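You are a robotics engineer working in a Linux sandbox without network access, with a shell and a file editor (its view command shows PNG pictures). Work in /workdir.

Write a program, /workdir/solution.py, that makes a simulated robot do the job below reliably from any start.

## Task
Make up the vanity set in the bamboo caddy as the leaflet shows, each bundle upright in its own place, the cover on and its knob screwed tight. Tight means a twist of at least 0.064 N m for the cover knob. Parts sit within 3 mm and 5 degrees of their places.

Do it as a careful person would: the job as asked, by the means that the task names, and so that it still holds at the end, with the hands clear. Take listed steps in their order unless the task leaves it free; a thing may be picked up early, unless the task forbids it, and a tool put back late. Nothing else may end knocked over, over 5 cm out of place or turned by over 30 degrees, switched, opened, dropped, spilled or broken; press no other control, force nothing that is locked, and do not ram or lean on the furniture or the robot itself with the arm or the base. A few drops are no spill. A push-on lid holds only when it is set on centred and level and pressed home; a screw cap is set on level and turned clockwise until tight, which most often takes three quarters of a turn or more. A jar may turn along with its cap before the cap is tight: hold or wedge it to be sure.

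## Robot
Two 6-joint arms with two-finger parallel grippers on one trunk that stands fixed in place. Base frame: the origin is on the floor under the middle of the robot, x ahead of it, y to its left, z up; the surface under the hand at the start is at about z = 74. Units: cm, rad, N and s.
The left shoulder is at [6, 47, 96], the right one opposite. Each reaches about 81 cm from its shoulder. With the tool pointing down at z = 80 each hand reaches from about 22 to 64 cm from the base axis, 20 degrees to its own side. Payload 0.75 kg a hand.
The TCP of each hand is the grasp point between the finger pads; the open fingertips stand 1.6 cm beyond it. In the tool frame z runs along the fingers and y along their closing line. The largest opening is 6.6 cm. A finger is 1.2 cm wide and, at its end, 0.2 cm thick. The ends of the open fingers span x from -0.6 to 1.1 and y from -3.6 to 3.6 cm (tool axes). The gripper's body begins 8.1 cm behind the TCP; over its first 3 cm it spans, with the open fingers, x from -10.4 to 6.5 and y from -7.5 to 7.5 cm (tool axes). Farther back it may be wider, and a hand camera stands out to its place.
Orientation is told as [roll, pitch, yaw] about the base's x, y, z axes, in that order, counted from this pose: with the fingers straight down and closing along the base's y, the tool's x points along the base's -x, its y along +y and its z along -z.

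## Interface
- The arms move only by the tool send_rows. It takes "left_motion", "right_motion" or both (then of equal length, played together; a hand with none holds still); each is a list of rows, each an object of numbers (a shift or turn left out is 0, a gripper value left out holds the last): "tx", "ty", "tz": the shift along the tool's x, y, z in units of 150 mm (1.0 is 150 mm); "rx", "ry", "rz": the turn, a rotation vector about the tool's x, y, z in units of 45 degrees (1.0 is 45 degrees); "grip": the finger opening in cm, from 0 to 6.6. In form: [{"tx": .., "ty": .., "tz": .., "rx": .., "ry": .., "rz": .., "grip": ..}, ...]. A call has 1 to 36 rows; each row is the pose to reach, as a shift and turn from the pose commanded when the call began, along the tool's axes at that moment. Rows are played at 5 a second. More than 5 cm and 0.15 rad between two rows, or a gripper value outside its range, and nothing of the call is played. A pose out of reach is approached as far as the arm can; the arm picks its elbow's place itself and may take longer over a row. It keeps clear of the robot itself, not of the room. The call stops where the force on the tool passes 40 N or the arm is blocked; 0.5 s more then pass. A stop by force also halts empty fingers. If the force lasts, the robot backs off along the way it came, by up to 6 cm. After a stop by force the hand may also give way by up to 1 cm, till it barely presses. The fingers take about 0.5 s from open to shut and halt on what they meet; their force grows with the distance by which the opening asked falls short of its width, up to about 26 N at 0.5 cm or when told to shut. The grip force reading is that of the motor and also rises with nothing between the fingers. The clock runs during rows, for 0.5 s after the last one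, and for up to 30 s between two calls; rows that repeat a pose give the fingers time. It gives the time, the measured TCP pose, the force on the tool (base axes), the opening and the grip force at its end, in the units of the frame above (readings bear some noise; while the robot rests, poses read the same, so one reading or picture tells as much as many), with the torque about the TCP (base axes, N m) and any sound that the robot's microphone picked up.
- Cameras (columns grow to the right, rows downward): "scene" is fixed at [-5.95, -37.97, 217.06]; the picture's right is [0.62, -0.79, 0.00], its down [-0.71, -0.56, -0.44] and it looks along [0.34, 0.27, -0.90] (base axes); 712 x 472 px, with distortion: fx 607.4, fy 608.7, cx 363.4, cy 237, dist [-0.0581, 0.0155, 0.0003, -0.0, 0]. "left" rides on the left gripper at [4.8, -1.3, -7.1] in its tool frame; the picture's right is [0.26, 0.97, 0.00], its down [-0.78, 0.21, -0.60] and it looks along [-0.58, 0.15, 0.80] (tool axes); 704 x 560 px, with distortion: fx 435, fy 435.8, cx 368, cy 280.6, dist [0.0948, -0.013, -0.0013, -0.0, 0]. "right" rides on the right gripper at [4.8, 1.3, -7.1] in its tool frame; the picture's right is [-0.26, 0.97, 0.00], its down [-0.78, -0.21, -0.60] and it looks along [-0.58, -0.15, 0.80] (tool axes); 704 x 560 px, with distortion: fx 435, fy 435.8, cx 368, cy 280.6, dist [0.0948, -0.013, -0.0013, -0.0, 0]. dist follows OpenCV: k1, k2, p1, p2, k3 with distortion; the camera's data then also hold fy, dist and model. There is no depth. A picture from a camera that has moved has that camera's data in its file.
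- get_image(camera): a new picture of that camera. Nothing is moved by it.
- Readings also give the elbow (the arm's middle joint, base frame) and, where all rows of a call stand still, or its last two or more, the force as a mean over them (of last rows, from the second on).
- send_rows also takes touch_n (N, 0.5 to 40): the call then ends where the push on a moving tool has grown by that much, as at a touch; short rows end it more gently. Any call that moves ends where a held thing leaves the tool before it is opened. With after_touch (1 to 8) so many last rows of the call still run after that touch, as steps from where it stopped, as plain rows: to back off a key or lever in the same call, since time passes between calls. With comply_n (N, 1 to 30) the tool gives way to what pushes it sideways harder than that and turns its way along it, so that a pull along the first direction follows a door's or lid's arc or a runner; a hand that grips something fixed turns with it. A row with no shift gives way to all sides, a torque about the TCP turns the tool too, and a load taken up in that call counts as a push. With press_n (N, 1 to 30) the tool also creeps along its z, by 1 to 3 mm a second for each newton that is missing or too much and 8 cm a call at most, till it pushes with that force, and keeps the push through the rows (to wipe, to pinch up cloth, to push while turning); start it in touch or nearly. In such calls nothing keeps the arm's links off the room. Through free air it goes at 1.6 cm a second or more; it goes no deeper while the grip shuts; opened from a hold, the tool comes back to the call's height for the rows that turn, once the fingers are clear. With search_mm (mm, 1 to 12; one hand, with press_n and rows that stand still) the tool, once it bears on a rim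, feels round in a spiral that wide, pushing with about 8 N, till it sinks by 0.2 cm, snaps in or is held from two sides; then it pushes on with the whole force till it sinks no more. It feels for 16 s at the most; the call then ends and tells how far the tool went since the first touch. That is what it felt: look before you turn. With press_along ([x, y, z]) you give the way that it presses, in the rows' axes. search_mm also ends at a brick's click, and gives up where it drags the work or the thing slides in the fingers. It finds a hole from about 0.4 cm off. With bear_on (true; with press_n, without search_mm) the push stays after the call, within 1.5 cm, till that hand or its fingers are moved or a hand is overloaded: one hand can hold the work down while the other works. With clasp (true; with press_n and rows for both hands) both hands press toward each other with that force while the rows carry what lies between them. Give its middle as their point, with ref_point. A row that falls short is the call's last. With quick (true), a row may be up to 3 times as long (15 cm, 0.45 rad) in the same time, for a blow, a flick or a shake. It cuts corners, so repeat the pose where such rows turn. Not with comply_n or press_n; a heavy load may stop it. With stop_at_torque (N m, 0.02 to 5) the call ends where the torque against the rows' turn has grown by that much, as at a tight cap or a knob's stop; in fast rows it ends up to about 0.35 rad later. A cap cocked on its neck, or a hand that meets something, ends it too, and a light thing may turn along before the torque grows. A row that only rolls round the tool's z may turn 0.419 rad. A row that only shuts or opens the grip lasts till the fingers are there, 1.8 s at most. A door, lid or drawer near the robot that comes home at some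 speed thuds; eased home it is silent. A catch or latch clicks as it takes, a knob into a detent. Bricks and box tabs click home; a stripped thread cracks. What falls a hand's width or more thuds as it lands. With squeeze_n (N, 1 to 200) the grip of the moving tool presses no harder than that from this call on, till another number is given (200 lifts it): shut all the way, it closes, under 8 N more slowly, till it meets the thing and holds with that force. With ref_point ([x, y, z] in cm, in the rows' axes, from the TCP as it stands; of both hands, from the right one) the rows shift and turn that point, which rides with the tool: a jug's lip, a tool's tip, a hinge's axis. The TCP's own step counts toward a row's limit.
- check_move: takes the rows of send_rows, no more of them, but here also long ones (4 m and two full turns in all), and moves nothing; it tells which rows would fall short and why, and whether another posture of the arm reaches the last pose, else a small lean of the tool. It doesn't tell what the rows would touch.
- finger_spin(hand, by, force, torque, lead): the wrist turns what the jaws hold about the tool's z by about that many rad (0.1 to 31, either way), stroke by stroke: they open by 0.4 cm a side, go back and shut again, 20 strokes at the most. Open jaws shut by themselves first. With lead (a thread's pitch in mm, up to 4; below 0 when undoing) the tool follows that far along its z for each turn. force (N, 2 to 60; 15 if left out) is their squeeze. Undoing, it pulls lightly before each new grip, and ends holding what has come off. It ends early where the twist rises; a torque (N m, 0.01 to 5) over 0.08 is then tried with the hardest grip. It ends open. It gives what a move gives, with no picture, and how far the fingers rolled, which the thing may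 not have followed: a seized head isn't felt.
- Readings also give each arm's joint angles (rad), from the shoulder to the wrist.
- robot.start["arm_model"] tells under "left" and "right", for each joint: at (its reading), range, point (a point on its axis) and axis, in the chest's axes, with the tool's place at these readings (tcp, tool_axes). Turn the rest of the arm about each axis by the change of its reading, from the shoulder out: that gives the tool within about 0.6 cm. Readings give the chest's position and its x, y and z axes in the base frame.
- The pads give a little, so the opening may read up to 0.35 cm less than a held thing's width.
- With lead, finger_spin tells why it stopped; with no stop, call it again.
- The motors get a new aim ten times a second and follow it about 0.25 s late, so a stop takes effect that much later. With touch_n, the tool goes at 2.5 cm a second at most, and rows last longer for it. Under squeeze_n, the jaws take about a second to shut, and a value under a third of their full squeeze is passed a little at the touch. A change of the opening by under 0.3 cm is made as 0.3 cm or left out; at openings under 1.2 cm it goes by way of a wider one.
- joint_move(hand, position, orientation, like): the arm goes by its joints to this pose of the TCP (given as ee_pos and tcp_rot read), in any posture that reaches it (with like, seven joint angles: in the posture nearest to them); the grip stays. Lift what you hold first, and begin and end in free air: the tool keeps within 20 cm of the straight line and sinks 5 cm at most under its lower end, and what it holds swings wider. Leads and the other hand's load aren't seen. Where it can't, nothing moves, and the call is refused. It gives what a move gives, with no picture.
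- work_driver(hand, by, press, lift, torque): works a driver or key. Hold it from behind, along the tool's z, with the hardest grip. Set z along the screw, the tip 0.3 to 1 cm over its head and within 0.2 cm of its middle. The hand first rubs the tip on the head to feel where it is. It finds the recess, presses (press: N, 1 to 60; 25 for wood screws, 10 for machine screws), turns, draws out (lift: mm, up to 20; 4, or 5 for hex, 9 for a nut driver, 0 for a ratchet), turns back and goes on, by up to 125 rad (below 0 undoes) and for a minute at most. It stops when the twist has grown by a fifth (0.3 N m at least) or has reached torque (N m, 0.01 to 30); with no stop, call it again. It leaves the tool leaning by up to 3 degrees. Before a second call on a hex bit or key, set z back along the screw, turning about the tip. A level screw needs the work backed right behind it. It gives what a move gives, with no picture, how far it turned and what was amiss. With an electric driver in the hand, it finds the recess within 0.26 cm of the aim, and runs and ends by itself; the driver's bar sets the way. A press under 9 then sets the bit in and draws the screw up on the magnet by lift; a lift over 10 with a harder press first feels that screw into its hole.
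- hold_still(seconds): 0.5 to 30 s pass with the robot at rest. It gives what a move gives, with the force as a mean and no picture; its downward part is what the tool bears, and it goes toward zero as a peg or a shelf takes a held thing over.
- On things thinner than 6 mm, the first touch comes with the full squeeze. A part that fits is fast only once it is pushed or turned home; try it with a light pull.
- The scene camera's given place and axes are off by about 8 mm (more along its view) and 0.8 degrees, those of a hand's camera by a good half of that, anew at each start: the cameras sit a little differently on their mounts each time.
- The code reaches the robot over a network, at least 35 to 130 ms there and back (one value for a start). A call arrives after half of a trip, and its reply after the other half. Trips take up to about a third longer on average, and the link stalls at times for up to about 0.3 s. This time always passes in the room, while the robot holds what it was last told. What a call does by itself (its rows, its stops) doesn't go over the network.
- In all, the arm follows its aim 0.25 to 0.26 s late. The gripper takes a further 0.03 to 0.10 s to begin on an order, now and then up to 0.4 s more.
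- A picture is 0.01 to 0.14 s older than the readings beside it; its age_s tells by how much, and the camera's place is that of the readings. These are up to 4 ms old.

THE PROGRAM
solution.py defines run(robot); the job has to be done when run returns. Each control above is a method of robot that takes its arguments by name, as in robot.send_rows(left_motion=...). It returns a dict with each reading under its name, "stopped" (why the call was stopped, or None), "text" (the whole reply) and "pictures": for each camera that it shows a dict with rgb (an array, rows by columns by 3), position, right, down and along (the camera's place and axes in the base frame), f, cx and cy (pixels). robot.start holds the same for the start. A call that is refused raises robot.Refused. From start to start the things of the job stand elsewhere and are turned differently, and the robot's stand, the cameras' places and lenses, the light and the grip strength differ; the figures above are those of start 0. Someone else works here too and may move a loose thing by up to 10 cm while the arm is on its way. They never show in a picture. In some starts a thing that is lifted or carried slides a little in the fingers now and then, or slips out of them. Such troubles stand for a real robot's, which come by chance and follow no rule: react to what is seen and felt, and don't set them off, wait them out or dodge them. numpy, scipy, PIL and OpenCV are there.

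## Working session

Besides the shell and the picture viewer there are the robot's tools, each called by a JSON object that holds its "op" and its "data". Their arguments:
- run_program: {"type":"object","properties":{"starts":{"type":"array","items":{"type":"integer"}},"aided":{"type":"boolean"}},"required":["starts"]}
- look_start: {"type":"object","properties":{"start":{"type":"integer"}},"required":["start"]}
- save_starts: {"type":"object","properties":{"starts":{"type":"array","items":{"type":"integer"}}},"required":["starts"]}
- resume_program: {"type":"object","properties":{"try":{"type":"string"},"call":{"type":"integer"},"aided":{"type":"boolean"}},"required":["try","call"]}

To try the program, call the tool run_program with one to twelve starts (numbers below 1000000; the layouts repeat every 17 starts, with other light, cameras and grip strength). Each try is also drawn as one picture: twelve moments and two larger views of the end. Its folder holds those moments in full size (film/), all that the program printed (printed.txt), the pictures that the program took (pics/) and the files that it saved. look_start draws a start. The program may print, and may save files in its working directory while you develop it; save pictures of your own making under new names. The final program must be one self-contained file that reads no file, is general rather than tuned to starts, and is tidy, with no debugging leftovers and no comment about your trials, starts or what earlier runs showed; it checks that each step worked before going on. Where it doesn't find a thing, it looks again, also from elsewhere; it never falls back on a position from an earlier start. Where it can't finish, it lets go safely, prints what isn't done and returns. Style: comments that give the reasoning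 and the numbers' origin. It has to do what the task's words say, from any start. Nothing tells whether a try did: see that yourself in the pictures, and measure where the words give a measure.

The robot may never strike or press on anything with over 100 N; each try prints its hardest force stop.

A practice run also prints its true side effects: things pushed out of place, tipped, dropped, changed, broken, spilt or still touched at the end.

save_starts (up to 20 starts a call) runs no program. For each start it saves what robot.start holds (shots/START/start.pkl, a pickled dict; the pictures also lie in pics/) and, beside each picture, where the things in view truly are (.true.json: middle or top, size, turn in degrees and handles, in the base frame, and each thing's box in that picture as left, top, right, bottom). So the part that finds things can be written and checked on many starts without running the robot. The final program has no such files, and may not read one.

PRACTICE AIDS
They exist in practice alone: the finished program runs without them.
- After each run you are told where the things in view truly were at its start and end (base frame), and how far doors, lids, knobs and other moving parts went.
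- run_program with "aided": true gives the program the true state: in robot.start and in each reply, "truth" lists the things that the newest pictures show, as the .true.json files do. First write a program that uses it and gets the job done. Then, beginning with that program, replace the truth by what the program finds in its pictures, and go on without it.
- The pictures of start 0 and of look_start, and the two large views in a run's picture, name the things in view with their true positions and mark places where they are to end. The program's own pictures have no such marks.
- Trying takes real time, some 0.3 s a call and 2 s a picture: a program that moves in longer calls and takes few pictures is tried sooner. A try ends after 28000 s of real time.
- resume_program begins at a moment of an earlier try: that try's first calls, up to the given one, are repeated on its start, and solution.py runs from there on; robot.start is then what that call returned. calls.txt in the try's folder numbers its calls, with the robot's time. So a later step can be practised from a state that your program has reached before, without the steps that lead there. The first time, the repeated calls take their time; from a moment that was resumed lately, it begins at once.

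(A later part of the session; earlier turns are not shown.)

```bash
cd /workdir && ls && ls src dev runs shots && wc -l src/*.py
```

```text
dev
pics
runs
shots
solution.py
src
start0
dev:
aid.py
armdata.pkl
b.py
base0.py
board.pkl
build.py
e1.py
e2.py
fake.py
fingers.pkl
fingers2.pkl
fit_arm.py
fit_board.py
fit_fingers.py
fit_things.py
geo0.py
kin0.py
lib.py
models.py
mont.py
plan_test.py
show_board.py

runs:
002_start2
003_start2
004_start3
004_start4
004_start7
005_start3
006_start4
006_start7
007_start13
007_start5

shots:
0
1
10
11
12
13
14
15
16
2
3
4
5
6
7
8
9

src:
10_geometry.py
20_shapes.py
25_things.py
30_vision.py
40_arm.py
45_motion.py
50_room.py
55_cell.py
70_plan.py
  106 src/10_geometry.py
  122 src/20_shapes.py
  103 src/25_things.py
  229 src/30_vision.py
  155 src/40_arm.py
  124 src/45_motion.py
   71 src/50_room.py
  158 src/55_cell.py
  102 src/70_plan.py
 1170 total
```

```bash
cd /workdir && cat src/00*.py src/10_geometry.py src/20_shapes.py
```

```text
from collections import namedtuple
from functools import lru_cache

import cv2
import numpy as np
from scipy.spatial import ConvexHull
from scipy.spatial.transform import Rotation

# ---------------------------------------------------------------------------
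# Poses. A pose is a 4x4 matrix; a twist is (shift in cm, rotation vector).
# ---------------------------------------------------------------------------

X, Y, Z = range(3)
UP = np.array([0.0, 0.0, 1.0])


def unit(v):
    v = np.asarray(v, float)
    return v / np.maximum(np.linalg.norm(v, axis=-1, keepdims=True), 1e-12)


def length(v):
    return np.linalg.norm(v, axis=-1)


def turn(vector):
    return cv2.Rodrigues(np.array(vector, float))[0]


def turn_of(matrix):
    return Rotation.from_matrix(matrix).as_rotvec()


def swing(start, end):
    """The smallest rotation that takes one direction to another."""
    start, end = unit(start), unit(end)
    return turn(unit(np.cross(start, end)) * np.arccos(np.clip(start @ end, -1, 1)))


def pose(position=(0, 0, 0), axes=np.eye(3)):
    position, axes = np.asarray(position, float), np.asarray(axes, float)
    result = np.zeros(np.broadcast_shapes(position.shape[:-1], axes.shape[:-2]) + (4, 4))
    result[..., :3, :3], result[..., :3, 3], result[..., 3, 3] = axes, position, 1
    return result


def hinge(axis, angle, position=(0, 0, 0)):
    """The pose at a position that is turned about x, y or z; many angles give many poses."""
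    angle = np.asarray(angle, float)
    a, b = (axis + 1) % 3, (axis + 2) % 3
    axes = np.zeros(angle.shape + (3, 3))
    axes[..., axis, axis] = 1
    axes[..., a, a] = axes[..., b, b] = np.cos(angle)
    axes[..., b, a], axes[..., a, b] = np.sin(angle), -np.sin(angle)
    return pose(position, axes)


def inverse(a):
    back = np.swapaxes(a[..., :3, :3], -1, -2)
    return pose(-(back @ a[..., :3, 3:])[..., 0], back)


def carry(a, points):
    """Points given in the frame a, in the frame around it; many poses give many sets."""
    shift = a[:3, 3] if a.ndim == 2 else a[..., None, :3, 3]
    return np.asarray(points) @ np.swapaxes(a[..., :3, :3], -1, -2) + shift


def nudge(a, twist):
    """The pose a, shifted and turned along its own axes."""
    return a @ pose(twist[:3], turn(twist[3:]))


def twist_between(a, b):
    """The twist for which nudge(a, twist) is b."""
    step = inverse(a) @ b
    return np.concatenate([step[..., :3, 3], turn_of(step[..., :3, :3])], -1)


def adjoint(a):
    """The matrix that takes a twist along the axes of a to the frame around it."""
    axes = a[..., :3, :3]
    result = np.zeros(a.shape[:-2] + (6, 6))
    result[..., :3, :3] = result[..., 3:, 3:] = axes
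    result[..., :3, 3:] = np.cross(a[..., :3, 3:], axes, axis=-2)
    return result


def shifted(a, shift):
    """The pose a, shifted along the axes around it."""
    return pose(a[..., :3, 3] + shift, a[..., :3, :3])


def raised(a, height):
    return shifted(a, height * UP)


def between(a, b, shares):
    """Poses on the straight way from a to b."""
    twists = np.outer(shares, twist_between(a, b))
    return a @ pose(twists[:, :3], Rotation.from_rotvec(twists[:, 3:]).as_matrix())


def spread_of(*deviations):
    """A covariance from standard deviations."""
    return np.diag(np.hstack(deviations) ** 2)


# ---------------------------------------------------------------------------
# Shapes: unions of convex solids, which a ray caster can trace.
# ---------------------------------------------------------------------------

# Colours of upward faces in a hand camera's picture. Only their ratios are
# used, so exposure and colour cast drop out.
COLOURS = {
    "table": (143, 145, 142), "mat": (74, 80, 85), "beech": (150, 128, 95),
    "bamboo": (140, 108, 62), "label": (55, 110, 88), "block": (105, 80, 57),
    "walnut": (77, 56, 44), "pink": (185, 98, 128), "pink tips": (135, 95, 108),
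    "pink sticks": (115, 63, 78), "black": (42, 42, 43), "sticks": (103, 87, 70),
    "white": (228, 226, 232), "blue": (58, 98, 172), "steel": (185, 185, 185),
    "robot": (34, 32, 31), "paper": (200, 198, 192), "clear": (135, 145, 147),
}
MATERIAL = {name: number for number, name in enumerate(COLOURS)}
PALETTE = np.array(list(COLOURS.values()), float)


class Solid:
    """The convex hull of some points."""

    def __init__(self, points, material, traced=True):
        self.points = np.array(points, float)
        self.material = MATERIAL[material]
        hull = ConvexHull(self.points)
        _, first, face = np.unique(hull.equations.round(5), axis=0,
                                   return_index=True, return_inverse=True)
        self.normals = hull.equations[first, :3].astype(np.float32)
        self.offsets = -hull.equations[first, 3].astype(np.float32)
        self.middle = (self.points.min(0) + self.points.max(0)) / 2
        self.radius = np.linalg.norm(self.points - self.middle, axis=1).max()
        self.edges = []
        for i, others in enumerate(hull.neighbors if traced else ()):
            for k, j in enumerate(others):
                if i < j and face[i] != face[j]:
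                    a, b = np.delete(hull.simplices[i], k)
                    self.edges.append((a, b, hull.equations[i, :3], hull.equations[j, :3]))


def box(xs, ys, zs, material, traced=True):
    return Solid([(x, y, z) for x in xs for y in ys for z in zs], material, traced)


def lathe(profile, material, sides=24):
    """A convex turned solid from (radius, height) pairs."""
    angles = np.arange(sides) * 2 * np.pi / sides
    return Solid([(r * np.cos(a), r * np.sin(a), z) for r, z in profile for a in angles], material)


class Shape:
    """Solids in one frame, with points strewn along their edges."""

    def __init__(self, solids, spacing=0.2):
        self.solids = solids
        self.corners = np.vstack([s.points for s in solids])
        rows, base = [], 0
        for solid in solids:
            for a, b, n1, n2 in solid.edges:
                span = length(solid.points[a] - solid.points[b])
                # Long edges get their points more thinly, or they would outvote the rest.
                count = max(1, int(round(min(span, 3 * np.sqrt(span)) / spacing)))
                rows += [(base + a, base + b, (i + 0.5) / count, *n1, *n2, solid.material)
                         for i in range(count)]
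            base += len(solid.points)
        rows = np.array(rows).reshape(-1, 10)
        rows = rows[np.random.default_rng(0).permutation(len(rows))]
        self.ends, self.share = rows[:, :2].astype(int), rows[:, 2:3]
        start, end = self.corners[self.ends[:, 0]], self.corners[self.ends[:, 1]]
        self.points = start + (end - start) * self.share
        self.tangents = unit(end - start)
        self.faces = rows[:, 3:9].reshape(-1, 2, 3)
        self.materials = rows[:, 9].astype(int)


def trace(things, eye, rays):
    """Follow unit rays from the eye through [(shape, pose)].

    Gives, for each ray, the distance, material and normal of the first opaque
    face, the number of clear walls before it and the index of the thing hit.
    """
    count = len(rays)
    depth = np.full(count, 1e4)
    material = np.full(count, MATERIAL["table"])
    normal = np.tile(UP, (count, 1))
    owner = np.full(count, -1)
    clear = []
    for index, (shape, place) in enumerate(things):
        origin = (eye - place[:3, 3]) @ place[:3, :3]
        local = (rays @ place[:3, :3]).astype(np.float32)
        for solid in shape.solids:
            offset = solid.middle - origin
            near = np.flatnonzero(local @ offset > np.sqrt(max(offset @ offset - solid.radius ** 2, 0))
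                                  if offset @ offset > solid.radius ** 2 else np.ones(count))
            if not len(near):
                continue
            slope = local[near] @ solid.normals.T
            slope[np.abs(slope) < 1e-7] = 1e-7
            cut = (solid.offsets - solid.normals @ origin.astype(np.float32)) / slope
            entries = np.where(slope < 0, cut, -1e9)
            enter = entries.max(1)
            hit = (enter < np.where(slope > 0, cut, 1e9).min(1)) & (enter > 0)
            if solid.material == MATERIAL["clear"]:
                clear.append((near[hit], enter[hit]))
                continue
            hit &= enter < depth[near]
            which = near[hit]
            depth[which], material[which], owner[which] = enter[hit], solid.material, index
            normal[which] = solid.normals[entries[hit].argmax(1)] @ place[:3, :3].T
    layers = np.zeros(count)
    for which, enter in clear:
        layers[which] += enter < depth[which]
    return depth, material, normal, layers, owner


def shade(material, normal, layers):
    """The colour that a traced ray should show: light comes from above."""
    light = np.where(material == MATERIAL["robot"], 1.0, 0.62 + 0.38 * normal[:, 2])
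    colour = PALETTE[material] * light[:, None]
    through = 0.73 ** layers[:, None]
    return colour * through + PALETTE[MATERIAL["clear"]] * (1 - through)cat: 'src/00*.py': No such file or directory
```

```bash
cd /workdir && cat src/25_things.py src/30_vision.py
```

```text
# ---------------------------------------------------------------------------
# The kit and the hand. Sizes are measured in the hand cameras' pictures.
#
# All places are given in the caddy's frame: the origin is on the mat under the
# caddy's middle, x runs along the caddy to the robot's right, y away from it.
# ---------------------------------------------------------------------------

TABLE_TOP = -0.9
BOARD_MIDDLE, BOARD_HALF = np.array([0.0, 1.0]), np.array([28.0, 15.0])
CADDY_FLOOR, CADDY_SHOULDER, CADDY_RIM = 0.6, 3.15, 3.98
SLOTS = (-2.5, 2.5)
HOLDERS = ((15.0, 5.0), (21.0, 5.0))
HOLDER_FLOOR, HOLDER_RIM = 0.3, 1.49
SIDES = (-1, 1)


def board_shape():
    """The board with its mat, the two holders and the caddy in its corner blocks."""
    solids = [box((-28, 28), (-14, 16), (TABLE_TOP, -0.19), "beech"),
              box((-27.6, 27.6), (-13.6, 15.6), (-0.2, 0), "mat"),
              box((-7.4, 7.4), (-2.2, 2.2), (0, CADDY_FLOOR), "bamboo"),
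              box((-2.5, 2.5), (-2.92, -2.9), (1.24, 2.66), "label")]
    lip = [(7.4, 2.2, CADDY_SHOULDER), (7.75, 2.54, CADDY_SHOULDER), (7.75, 2.54, 3.76),
           (7.58, 2.38, CADDY_RIM), (7.4, 2.2, CADDY_RIM)]
    flare = [(0.24, 3.6), (0.55, 3.6), (0.41, CADDY_RIM), (0.57, CADDY_RIM)]
    for a in SIDES:
        solids += [box((-8.1, 8.1), (a * 2.2, a * 2.9), (0, CADDY_SHOULDER), "bamboo"),
                   box((a * 7.4, a * 8.1), (-2.2, 2.2), (0, CADDY_SHOULDER), "bamboo"),
                   Solid([(b * x, a * y, z) for b in SIDES for x, y, z in lip], "bamboo"),
                   Solid([(a * x, b * y, z) for b in SIDES for x, y, z in lip], "bamboo")]
        for x, y in HOLDERS:
            solids += [box((x + a * 0.4, x + a * 1.1), (y - 2.8, y + 2.8), (0, HOLDER_RIM), "block"),
                       box((x - 0.4, x + 0.4), (y + a * 2.37, y + a * 2.8), (0, HOLDER_RIM), "block")]
        for b in SIDES:
            solids += [box((a * 8.18, a * 8.76), (b * 1.58, b * 3.56), (0, 0.93), "block"),
                       box((a * 6.77, a * 8.18), (b * 2.98, b * 3.56), (0, 0.93), "block")]
            for x in SLOTS:
                rib = (a * 1.8, a * 2.2)
                solids += [box((x + b * 0.24, x + b * 0.55), rib, (CADDY_FLOOR, 3.6), "bamboo"),
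                           Solid([(x + b * u, y, z) for y in rib for u, z in flare], "bamboo")]
    return Shape(solids)


BOARD = board_shape()
TABLE = Shape([box((-150, 150), (-150, 150), (-5, TABLE_TOP), "table", traced=False)])


def swab_shape(band, sticks, tips):
    solids = [lathe([(1.79, -1.34), (1.79, 1.34)], band)]
    for a in SIDES:
        solids += [lathe([(1.77, a * 1.34), (1.77, a * 2.5)], sticks),
                   lathe([(1.79, a * 2.5), (1.79, a * 3.4), (1.65, a * 3.68)], tips)]
    return Shape(solids)


def pad_shape():
    return Shape([lathe([(1.87, -1.23), (1.87, 1.23)], "blue")]
                 + [lathe([(1.86, a * 1.23), (1.86, a * 3.42)], "white") for a in SIDES])


def knob_shape():
    return Shape([lathe([(0.9, -1.3), (0.9, -0.76)], "walnut", 16),
                  lathe([(0.6, -0.76), (0.6, -0.5)], "walnut", 16),
                  lathe([(0.6, -0.5), (1.38, -0.16), (1.38, 0.94), (1.09, 1.27)], "walnut")], 0.12)


def cover_shape():
    solids = [box((-8.1, 8.1), (-2.9, 2.9), (2.7, 3.0), "clear"),
              lathe([(0.29, 3.0), (0.29, 3.8)], "steel", 12)]
    for a in SIDES:
        solids += [box((-8.1, 8.1), (a * 2.6, a * 2.9), (-3.0, 2.7), "clear"),
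                   box((a * 7.8, a * 8.1), (-2.6, 2.6), (-3.0, 2.7), "clear")]
    return Shape(solids)


def finger_corners(side, gap, back, grown=0.0):
    """A finger's cross-sections at its tip and back (cm) behind it; it tapers evenly."""
    tip = np.array([(0.875, 0), (-0.175, 0), (0.875, 0.03), (-0.175, 0.03)])
    taper = np.array([(0.1, 0.094), (-0.346, 0.094), (0.182, 0.486), (-0.34, 0.486)])
    outward = grown * np.array([(1, -1), (-1, -1), (1, 1), (-1, 1)])
    return np.array([(x, side * (gap / 2 + y), 1.6 - depth + grown)
                     for depth in (0, back) for x, y in tip + depth * taper + outward])


def finger_shape(gap):
    """The last 3.6 cm of the fingers, whose outlines tell where the camera sits."""
    fingers = [Solid(finger_corners(side, gap, 3.6), "robot") for side in SIDES]
    for finger in fingers:
        finger.edges = [edge for edge in finger.edges if min(edge[:2]) < 4]  # they go on at the back
    return Shape(fingers, 0.1)


def hand_shape(gap):
    """The hand as something that hides things, a little larger than it is."""
    solids = [box((-3.5, 3.2), (-7, 7), (-13, -8.1), "robot", traced=False),
              box((-10.4, -3), (-2.5, 2.5), (-14, -8.1), "robot", traced=False)]
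    for side in SIDES:
        solids += [Solid(finger_corners(side, gap, 7.2, 0.06), "robot", traced=False),
                   box((-2.9, 1.9), (side * (gap / 2 + 0.5), side * (gap / 2 + 4.4)), (-8.1, -4.5),
                       "robot", traced=False)]
    return Shape(solids)


# ---------------------------------------------------------------------------
# Fitting a shape's edges to a picture.
# ---------------------------------------------------------------------------

def sample(image, where):
    """Bilinear lookup at an array of (column, row) places."""
    flat = np.ascontiguousarray(where, np.float32).reshape(-1, 2)
    padded = np.zeros((-(-len(flat) // 1024) * 1024, 2), np.float32)  # remap limits a side's length
    padded[:len(flat)] = flat
    values = cv2.remap(image, padded.reshape(-1, 1024, 2), None, cv2.INTER_LINEAR,
                       borderMode=cv2.BORDER_REPLICATE)
    return values.reshape(len(padded), -1)[:len(flat)].reshape(*where.shape[:-1], -1)


class Picture:
    """A camera's picture with its lens."""

    def __init__(self, data):
        self.rgb = data["rgb"].astype(np.float32)
        self.size = np.array(self.rgb.shape[1::-1])
        self.focal = np.array([data["f"], data.get("fy", data["f"])])
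        self.centre = np.array([data["cx"], data["cy"]])
        self.dist = np.array(data.get("dist", np.zeros(5)), float)
        axes = Rotation.from_matrix(np.array([data["right"], data["down"], data["along"]]).T)
        self.told_pose = pose(data["position"], axes.as_matrix())
        # Added before colours are divided, so that grain in dark places stays small.
        self.floor = 0.08 * float(np.median(self.rgb)) + 3
        self.smooth = cv2.GaussianBlur(self.rgb, (0, 0), 0.7)
        self.levels = {}

    def project(self, points):
        """Pixels of points given in the camera's frame."""
        xy = points[..., :2] / np.maximum(points[..., 2:], 0.1)
        x, y = xy[..., 0], xy[..., 1]
        k1, k2, p1, p2, k3 = self.dist
        r2 = np.minimum(x * x + y * y, 2.0)
        gain = 1 + r2 * (k1 + r2 * (k2 + r2 * k3))
        bent = np.stack([x * gain + 2 * p1 * x * y + p2 * (r2 + 2 * x * x),
                         y * gain + 2 * p2 * x * y + p1 * (r2 + 2 * y * y)], -1)
        return bent * self.focal + self.centre

    def rays(self, pixels):
        """Unit rays, in the camera's frame, through pixels."""
        pixels = np.asarray(pixels, float)
        points = np.concatenate([(pixels - self.centre) / self.focal, np.ones_like(pixels[..., :1])], -1)
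        for _ in range(5):
            points[..., :2] += (pixels - self.project(points)) / self.focal
        return unit(points)

    def inside(self, pixels, margin=4):
        return ((pixels > margin) & (pixels < self.size - 1 - margin)).all(-1)

    def steps(self, blur):
        """Gradients of log colour at this blur, scaled to the height of a step."""
        if blur not in self.levels:
            log = np.log(cv2.GaussianBlur(self.rgb, (0, 0), blur) + self.floor)
            gain = np.hypot(blur, 1.0) * np.sqrt(2 * np.pi) / 8
            self.levels[blur] = [cv2.Sobel(log, cv2.CV_32F, *order, scale=gain)
                                 for order in ((1, 0), (0, 1))]
        return self.levels[blur]


class Edges:
    """The edge points of one thing that a camera should see, and the colour step across each."""

    def __init__(self, picture, camera, shape, place, others, blur=1.0, most=600):
        seen = inverse(camera) @ place
        eye = inverse(seen)[:3, 3]
        facing = (np.einsum("nij,nj->ni", shape.faces, eye - shape.points) > 0).any(1)
        points = carry(seen, shape.points)
        index = np.flatnonzero((facing | (shape.materials == MATERIAL["clear"])) & (points[:, 2] > 2)
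                               & picture.inside(picture.project(points)))[:5 * most]
        points = points[index]
        distance = np.linalg.norm(points, axis=1)
        ray = unit(points)
        across = np.cross(ray, shape.tangents[index] @ seen[:3, :3].T)
        end_on = np.linalg.norm(across, axis=1) < 0.15
        across = unit(across) * (0.7 + 0.7 * blur) / picture.focal[0]
        rays = unit(np.vstack([ray, ray - across, ray + across])) @ camera[:3, :3].T
        depth, material, normal, layers, owner = trace([(shape, place)] + others, camera[:3, 3], rays)
        colour = np.log(shade(material, normal, layers) + 8).reshape(3, -1, 3)
        depth, owner, material = depth.reshape(3, -1), owner.reshape(3, -1), material.reshape(3, -1)
        hidden = (depth[0] < distance - 0.12) | ((owner > 0) & (depth < distance)).any(0)
        step = colour[2] - colour[1]
        # Behind an edge of the same material it is shadowed, by about a third.
        alike = material[1] == material[2]
        hits = (rays * depth.reshape(-1, 1)).reshape(3, -1, 3)
        apart = np.abs(((hits[2] - hits[1]) * normal.reshape(3, -1, 3)[1:]).sum(-1)).max(0) > 0.2
        shadowed = alike & apart & (owner[1:] == 0).any(0) & (material[1] != MATERIAL["robot"])
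        step -= (0.35 * shadowed * np.clip(depth[2] - depth[1], -1, 1))[:, None]
        # Shadows make brightness less telling than hue (Fisher's weighting).
        grey = step.mean(1, keepdims=True)
        weighted = (step - grey) + grey * np.where(alike, 1.0, 0.15)[:, None]
        self.filter = unit(weighted)
        self.height = (self.filter * step).sum(1)
        keep = np.flatnonzero(~hidden & ~end_on & (self.height > 0.04))[:most]
        self.index, self.filter, self.height = index[keep], self.filter[keep], self.height[keep]
        self.points = shape.points[self.index]
        self.pixels = picture.project(points[keep])
        along = picture.project(points[keep] + 0.01 * shape.tangents[self.index] @ seen[:3, :3].T) - self.pixels
        normals = unit(along[:, ::-1] * [1, -1])
        outward = picture.project(ray[keep] + across[keep]) - self.pixels
        self.normals = normals * np.sign((normals * outward).sum(1))[:, None]

    def __len__(self):
        return len(self.index)

    def scores(self, picture, seen, twists, blur):
        """How well the edges lie on the picture's steps, for each of many twists."""
        axes = seen[:3, :3] @ Rotation.from_rotvec(twists[:, 3:]).as_matrix()
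        points = self.points @ axes.transpose(0, 2, 1) + carry(seen, twists[:, :3])[:, None]
        pixels = picture.project(points.astype(np.float32))
        gx, gy = ((sample(g, pixels) * self.filter.astype(np.float32)).sum(-1) for g in picture.steps(blur))
        nx, ny = self.normals.T
        response = np.maximum(gx * nx + gy * ny - 0.7 * np.abs(gx * ny - gy * nx), 0)
        response /= response + 0.4 * self.height
        return np.where(picture.inside(pixels, 0), response, 0.15).mean(1)

    def locate(self, picture, reach):
        """Each edge's offset along its normal, in pixels, and how clear it is (0 to 1)."""
        offsets = np.arange(-reach - 1, reach + 1.01, 0.5)
        lines = self.pixels[:, None] + self.normals[:, None] * offsets[:, None]
        aside = 1.5 * self.normals[:, None, ::-1] * [1, -1]
        profile = sum(sample(picture.smooth, lines + k * aside) for k in (-1, 0, 1)) / 3
        profile /= profile.mean(1, keepdims=True) + picture.floor
        profile = np.einsum("nkc,nc->nk", profile, self.filter)
        slope = 3.0 * (profile[:, 2:] - profile[:, :-2]) / self.height[:, None]
        before, here, after = slope[:, :-2], slope[:, 1:-1], slope[:, 2:]
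        clearness = np.where((here >= before) & (here > after), np.maximum(here, 0), 0)
        clearness /= clearness + 0.4
        offsets = offsets[2:-2]
        best = (clearness * np.exp(-0.5 * (offsets / reach) ** 2)).argmax(1)
        pick = np.arange(len(best)), best
        bend = np.minimum(before[pick] - 2 * here[pick] + after[pick], -1e-9)
        fine = np.clip(0.5 * (before[pick] - after[pick]) / bend, -1, 1)
        return offsets[best] + 0.5 * fine, clearness[pick]

    def jacobian(self, picture, seen):
        """Pixels along each normal for a unit of each part of the thing's twist."""
        now = picture.project(carry(seen, self.points))
        moved = [picture.project(carry(nudge(seen, twist), self.points)) for twist in 1e-4 * np.eye(6)]
        return np.einsum("knc,nc->nk", np.array(moved) - now, self.normals) / 1e-4


class Fit:
    """Where a thing lies in one picture.

    spread is the covariance of the twist by which it may be off the expected
    place. The result is that twist, the information that the edges gave about
    it, and the share of the edges that were found (support).
    """

    def __init__(self, picture, camera, shape, place, others, spread, rng):
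        self.twist, self.information, self.pull = np.zeros(6), np.zeros((6, 6)), np.zeros(6)
        self.support, self.count = 0.0, 0
        self.picture, self.camera, self.shape, self.place, self.others = picture, camera, shape, place, others
        self.seen = inverse(camera) @ place
        self.spread = spread + 1e-9 * np.eye(6)
        self.stiffness = np.linalg.inv(self.spread)
        if self.search(rng):
            self.polish()

    def edges(self, blur, most):
        self.found = Edges(self.picture, self.camera, self.shape, nudge(self.place, self.twist),
                           self.others, blur, most)
        return self.found

    def blur_for(self, edges, spread):
        jacobian = edges.jacobian(self.picture, nudge(self.seen, self.twist))
        return np.sqrt(np.einsum("ni,ij,nj->n", jacobian, spread, jacobian).mean())

    def search(self, rng):
        """Draw twists, keep the best and draw again around them, ever sharper."""
        edges = self.edges(1.0, 150)
        if len(edges) < 8:
            return False
        spread, elite, blur = self.spread * 1.5, self.twist[None], None
        width = self.blur_for(edges, spread)
        for stage in range(12):
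            if width < 1.0:
                break
            level = next((b for b in (8, 4, 2) if width > 2.0 * b), 1)
            if level != blur or stage == 1:
                blur, edges = level, self.edges(min(level, 3), 150)
                if len(edges) < 8:
                    return False
            count = int(np.clip(150 * width, 300, 3000)) if stage == 0 else 500
            twists = np.vstack([elite, elite[rng.integers(len(elite), size=count)]
                                + rng.multivariate_normal(np.zeros(6), spread, count, method="eigh")])
            local = twists - self.twist
            local[:, :3] = local[:, :3] @ turn(self.twist[3:])
            score = edges.scores(self.picture, nudge(self.seen, self.twist), local, blur)
            score -= 0.003 * np.einsum("ni,ij,nj->n", twists, self.stiffness, twists)
            elite = twists[np.argsort(-score)[:12]]
            self.twist = elite[0]
            # The next draws stay wide in the directions that the picture says little about.
            jacobian = edges.jacobian(self.picture, nudge(self.seen, self.twist))
            width *= 0.55 if stage else 0.35
            spread = np.linalg.inv(2 * self.stiffness + 5 * jacobian.T @ jacobian / len(edges) / width ** 2)
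        return True

    def polish(self):
        """Least squares on the edges' offsets, with outliers weighted down."""
        for reach, scale in ((4, 2.0), (3, 1.0), (2, 0.7)):
            edges = self.edges(1.0, 500)
            if len(edges) < 8:
                return
            offset, clearness = edges.locate(self.picture, reach)
            jacobian = edges.jacobian(self.picture, nudge(self.seen, self.twist))
            # Neighbours share their errors: 60 points at most count as independent, at 0.5 px each.
            worth = min(1.0, 60 / len(edges)) / 0.5 ** 2
            change = np.zeros(6)
            for _ in range(5):
                miss = offset - jacobian @ change
                weight = worth * clearness ** 2 / (1 + (miss / scale) ** 2) ** 2
                information = jacobian.T @ (weight[:, None] * jacobian)
                pull = jacobian.T @ (weight * offset)
                change = np.linalg.solve(information + self.stiffness, pull - self.stiffness @ self.twist)
            self.information, self.pull = information, pull + information @ self.twist
            self.twist = self.twist + change
        self.offset, self.clearness = offset, clearness
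        self.good = (np.abs(offset - jacobian @ change) < 1.2) & (clearness > 0.4)
        self.support, self.count = self.good.mean(), len(edges)

    def sight(self):
        """The thing's pose from the camera, with the information and pull about a twist from there."""
        return nudge(self.seen, self.twist), self.information, self.pull - self.information @ self.twist
```

```bash
cd /workdir && cat src/40_arm.py src/45_motion.py
```

```text
# ---------------------------------------------------------------------------
# An arm: where its hand truly is, and how to get it somewhere.
# ---------------------------------------------------------------------------

# Each joint's axis and its place on the link before, as arm_model tells them.
LINKS = ((Z, (0, 0, 0)), (Y, (0, 0, 0)), (Y, (5.955, 0, 30)),
         (Z, (0, 0, 30)), (Y, (0, 0, 0)), (Z, (0, 0, 19.97)))
HAND_LENGTH = 19.97
# The joints' ranges, less the errors of their readings. The elbow stays 0.3 rad
# short of straight and the wrist 0.3 rad from its singular pose.
LOWEST = np.array([-2.8, -1.6, 0.5, -2.8, 0.3, -2.9])
HIGHEST = np.array([2.8, 1.19, 2.9, 2.8, 2.12, 2.9])
FINGERS_DOWN = np.diag([-1.0, 1.0, -1.0])
OPEN = 6.6
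# The fingers' inner faces fall back from their tips, so they bear on their last centimetres.
PAD = np.array([0.35, 0.0, 0.8])


def chain(q):
    """The frames behind the six joints, from the shoulder; the last is the tool."""
    frames = [np.eye(4)]
    for joint, (axis, place) in enumerate(LINKS):
        frames.append(frames[-1] @ hinge(axis, q[..., joint], place))
    return np.stack(frames[1:], -3)


def angles_for(tool):
    """The joint angles, elbow up, for a tool pose in the shoulder's frame."""
    x, y, z = np.moveaxis(tool[..., :3, 3] - HAND_LENGTH * tool[..., :3, 2], -1, 0)
    upper, crook = np.hypot(5.955, 30), np.arctan2(5.955, 30)
    bend = np.arccos(np.clip((x * x + y * y + z * z - upper ** 2 - 30 ** 2) / (60 * upper), -1, 1))
    waist = np.arctan2(y, x)
    shoulder = np.arctan2(np.hypot(x, y), z) - np.arctan2(30 * np.sin(bend), upper + 30 * np.cos(bend)) - crook
    rest = hinge(Y, -shoulder - bend - crook) @ hinge(Z, -waist) @ tool
    return np.stack([waist, shoulder, bend + crook, np.arctan2(rest[..., 1, 2], rest[..., 0, 2]),
                     np.arccos(np.clip(rest[..., 2, 2], -1, 1)),
                     np.arctan2(rest[..., 2, 1], -rest[..., 2, 0])], -1)


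def joint_twists(frames):
    """The twist, in the frame around the arm, that a radian of each joint gives."""
    return np.stack([adjoint(frames[..., joint, :, :])[..., 3 + axis]
                     for joint, (axis, _) in enumerate(LINKS)], -1)


def within_range(q):
    return ((q > LOWEST) & (q < HIGHEST)).all(-1)


class Calibration:
    """Takes joint readings to true poses in the caddy's frame.

    The readings are off by the arm's stand, by an offset in each joint and by
    the seats of fingers and camera. These 24 errors are fitted to every sight
    of the board and of the fingers; then about 0.3 mm are left.
    """

    PRIOR = spread_of([2, 2, 0.8], [0.012, 0.012, 0.025],       # stand, as the scene camera tells it
                      [0.04, 0.015, 0.015, 0.08, 0.04, 0.05],    # joints
                      [0.08] * 3, [0.004] * 3,                   # fingers
                      [0.45] * 3, [0.007] * 3)                   # camera
    JOINT_NOISE = 0.0006  # rad; the readings come in steps of 0.0015

    def __init__(self, shoulder, mount):
        self.told_shoulder, self.told_mount = shoulder, mount
        self.errors, self.spread = np.zeros(24), self.PRIOR
        self.board_sights, self.finger_sights = [], []
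        self.apply()

    def apply(self):
        stand, self.offsets, tip, seat = self.errors.reshape(4, 6)
        self.shoulder = nudge(np.eye(4), stand) @ self.told_shoulder
        self.tip, self.mount = nudge(np.eye(4), tip), nudge(self.told_mount, seat)

    def frames(self, q):
        return self.shoulder @ chain(q + self.offsets)

    def tool(self, q):
        return self.frames(q)[..., -1, :, :] @ self.tip

    def angles(self, tool):
        return angles_for(inverse(self.shoulder) @ tool @ inverse(self.tip)) - self.offsets

    def slopes(self, q):
        """The camera's pose, and its twist in the caddy's frame for a unit of each error."""
        frames = self.frames(q)
        tool = frames[..., -1, :, :] @ self.tip
        camera = tool @ self.mount
        stand = np.broadcast_to(np.eye(6), q.shape[:-1] + (6, 6))
        return camera, np.concatenate([stand, joint_twists(frames), adjoint(tool), adjoint(camera)], -1)

    def noise(self, slopes):
        joints = slopes[..., 6:12] * self.JOINT_NOISE
        return joints @ np.swapaxes(joints, -1, -2)

    def camera(self, q):
        """The camera's pose, and the covariance of its twist in the caddy's frame."""
        camera, slopes = self.slopes(q)
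        return camera, slopes @ self.spread @ slopes.T + 2 * self.noise(slopes)

    def solve(self):
        """Gauss-Newton over all sights; each is a seen pose with its information and pull."""
        for _ in range(3):
            information = np.linalg.inv(self.PRIOR)
            pull = -information @ self.errors
            for seen, known, drawn in self.finger_sights:
                slopes = np.hstack([np.zeros((6, 18)), -adjoint(self.mount)])
                information += slopes.T @ known @ slopes
                pull += slopes.T @ (drawn - known @ twist_between(seen, inverse(self.mount)))
            if self.board_sights:
                q, seen, known, drawn = map(np.array, zip(*self.board_sights))
                camera, slopes = self.slopes(q)
                miss = twist_between(seen, inverse(camera))[..., None]
                # Sights from other postures count less, so what the model lacks stays local.
                distance = length((q - q[-1])[:, :5])[:, None, None]
                blend = np.linalg.inv(np.eye(6) + known @ self.noise(slopes) * (1 + 4 * distance))
                back = -np.swapaxes(slopes, 1, 2) @ blend
                information -= (back @ known @ slopes).sum(0)
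                pull += (back @ (drawn[..., None] - known @ miss)).sum(0)[:, 0]
            self.spread = np.linalg.inv(information)
            self.errors = self.errors + self.spread @ pull
            self.apply()


class Friction:
    """Learns how far each joint stays behind its command.

    A joint rests anywhere in a band around the command and is dragged by the
    band's edge. A Kalman filter follows each band's middle and half width.
    """

    # How the joints scatter (rad) when the same move is made again and again.
    SCATTER = 1e-3 * np.array([2.0, 2.0, 3.5, 3.5, 3.2, 4.2])

    def __init__(self):
        self.state = 1e-3 * np.array([[0, 4, 0, 0, 0, 0], [4, 13, 6.5, 1, 1.5, 3.5]], float).T
        self.spread = np.tile(spread_of(0.004, 0.001), (6, 1, 1))

    def lag(self, direction):
        return self.state[:, 0] - direction * self.state[:, 1]

    def forget(self, travel):
        """The middle is the joint's sag, which changes with the posture."""
        self.spread[:, 0, 0] += (0.35 * self.SCATTER) ** 2 + 0.004 ** 2 * travel

    def learn(self, joint, direction, lag):
        row, spread = np.array([1, -direction]), self.spread[joint]
        miss = lag - row @ self.state[joint]
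        # A miss of over three deviations means that the sag itself has changed.
        spread[0, 0] += max(miss ** 2 / 9 - row @ spread @ row - self.SCATTER[joint] ** 2, 0) * 4
        gain = spread @ row / (row @ spread @ row + self.SCATTER[joint] ** 2)
        self.state[joint] += gain * miss
        spread -= np.outer(gain, row @ spread)


class Trouble(Exception):
    """A step did not go as planned; the job goes on from what is then seen."""


def strides(path):
    """How far the tool goes between postures; a row may be 5 cm or 0.15 rad, so a radian counts 36 cm."""
    tools = chain(path)[:, -1]
    moves = twist_between(tools[:-1], tools[1:])
    return np.maximum(length(moves[:, :3]), 36 * length(moves[:, 3:]))


class Arm:
    """Moves one arm by joint paths, with the joints' friction made up for."""

    # N m for a radian between command and reading, from pushing on the mat.
    STIFFNESS = np.array([43.0, 265.0, 227.0, 10.0, 37.0, 10.0])

    def __init__(self, robot, side):
        self.robot, self.side = robot, side
        self.sign = 1 if side == "right" else -1
        self.shoulder = pose((6, -47 * self.sign, 96))
        self.park = np.array([0.22 * self.sign, -0.43, 2.1, 0, 1.48, 0.22 * self.sign])
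        self.friction, self.model, self.load = Friction(), None, None
        self.read(robot.start)
        self.command = self.q.copy()

    def read(self, reply):
        # The third of the seven readings is a blank; the left arm counts its rolls the other way.
        self.q = np.delete(reply[self.side + "_joint angles"], 2) * [self.sign, 1, 1, self.sign, 1, self.sign]
        self.gap, self.reply = reply[self.side + "_finger_gap"], reply

    @property
    def tool(self):
        return self.model.tool(self.q)

    def send(self, commands, grip=None, **options):
        """Play joint commands as rows, each told from the pose commanded before the call."""
        commands = np.vstack([self.command, commands])
        commands = np.vstack([np.linspace(a, b, int(way / 4.5) + 2)[1:]
                              for a, b, way in zip(commands, commands[1:], strides(commands))])
        for part in np.array_split(commands, -(-len(commands) // 36)):
            steps = twist_between(chain(self.command)[-1], chain(part)[:, -1]) / np.repeat([15, np.pi / 4], 3)
            rows = [dict(zip(("tx", "ty", "tz", "rx", "ry", "rz"), map(float, step))) for step in steps]
            if grip is not None:
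                rows = [dict(row, grip=float(grip)) for row in rows]
            self.read(self.robot.send_rows(**{self.side + "_motion": rows}, **options))
            self.command = part[-1]
            if self.reply["stopped"]:
                self.command = self.q.copy()  # as the robot does it after a stop
                raise Trouble(f"the {self.side} arm was stopped: {self.reply['stopped']}")

    def follow(self, path, step=3.5, grip=None, free=True):
        """Go along a dense joint path, step cm a row at most, easing in and out."""
        path = np.vstack([self.q, path])
        way = np.r_[0, np.cumsum(strides(path) + 1e-9)]
        count = int(np.ceil(way[-1] / step)) + (3 if way[-1] > 0.7 else 1)
        speeds = np.minimum(1, np.minimum(np.arange(1, count + 1), np.arange(count, 0, -1)) ** 1.5 / 5)
        marks = way[-1] * np.cumsum(speeds) / speeds.sum()
        rows = np.array([np.interp(marks, way, joint) for joint in path.T]).T
        self.friction.forget(length(rows[-1] - self.q))
        dragged, command, direction, commands = self.q, self.command, np.zeros(6), []
        for row in rows:
            # A joint keeps its command until it has to move by more than the readings' error.
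            moving = np.abs(row - dragged) > np.where(direction * (row - dragged) > 0, 0, 0.001)
            direction = np.where(moving, np.sign(row - dragged), direction)
            dragged = np.where(moving, row, dragged)
            command = np.where(moving, row - self.friction.lag(direction), command)
            commands.append(command)
        self.send(commands + [command] * (1 + (way[-1] > 3)), grip)
        for joint in np.flatnonzero(direction) if free else ():
            self.friction.learn(joint, direction[joint], self.q[joint] - command[joint])

    def straight(self, target, start=None):
        """The joint path on which the tool goes straight to a pose."""
        start = self.tool if start is None else start
        twist = twist_between(start, target)
        count = int(length(twist[:3]) / 0.5 + length(twist[3:]) / 0.05) + 2
        return self.model.angles(between(start, target, np.linspace(0, 1, count)))

    def line(self, target, step=1.5, **options):
        path = self.straight(target)
        if not ((path > LOWEST - 0.12) & (path < HIGHEST + 0.03)).all():
            raise Trouble(f"the {self.side} arm does not reach")
        self.follow(path, step, **options)

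    def aim(self, target, point=PAD, within=0.1, tries=5):
        """Bring a point of the tool over its place in the target pose, to within so many cm.

        Each move lands about 0.7 mm off at random, so it is made again until one is good.
        """
        for _ in range(tries):
            miss = carry(self.tool, point) - carry(target, point)
            if length(miss[:2]) < within and abs(miss[2]) < 0.17 and length(twist_between(self.tool, target)[3:]) < 0.02:
                return
            self.line(target, 1.0)

    def press(self, force, shifts=((0, 0, 0),), point=PAD):
        """Push with a force (N) from where the tool is, by the joints' springs, through some shifts."""
        slopes = (adjoint(pose(-carry(self.tool, point))) @ joint_twists(self.model.frames(self.q)))[:3]
        spring = np.array(force) @ slopes / 100 / self.STIFFNESS
        path = self.model.angles(shifted(self.tool, np.array(shifts, float)))
        self.send(np.vstack([path, path[-1]]) + spring - self.friction.lag(np.tanh(spring / 0.002)))

    def relax(self):
        """Take the spring out of the joints."""
        self.send([self.q - self.friction.lag(0)])

    def grip(self, gap, squeeze=200):
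        self.send([self.command] * 3, gap, squeeze_n=squeeze)
        for _ in range(4):
            before = self.gap
            if abs(before - gap) < 0.1:
                break
            self.send([self.command] * 2)
            if abs(self.gap - before) < 0.02:
                break

    def mount(self):
        """The camera's pose on the tool, as the robot tells it."""
        start = self.robot.start
        axes = Rotation.from_euler("xyz", start[self.side + "_tcp_rot"]).as_matrix() @ FINGERS_DOWN
        return inverse(pose(start[self.side + "_ee_pos"], axes)) @ Picture(start["pictures"][self.side]).told_pose
```

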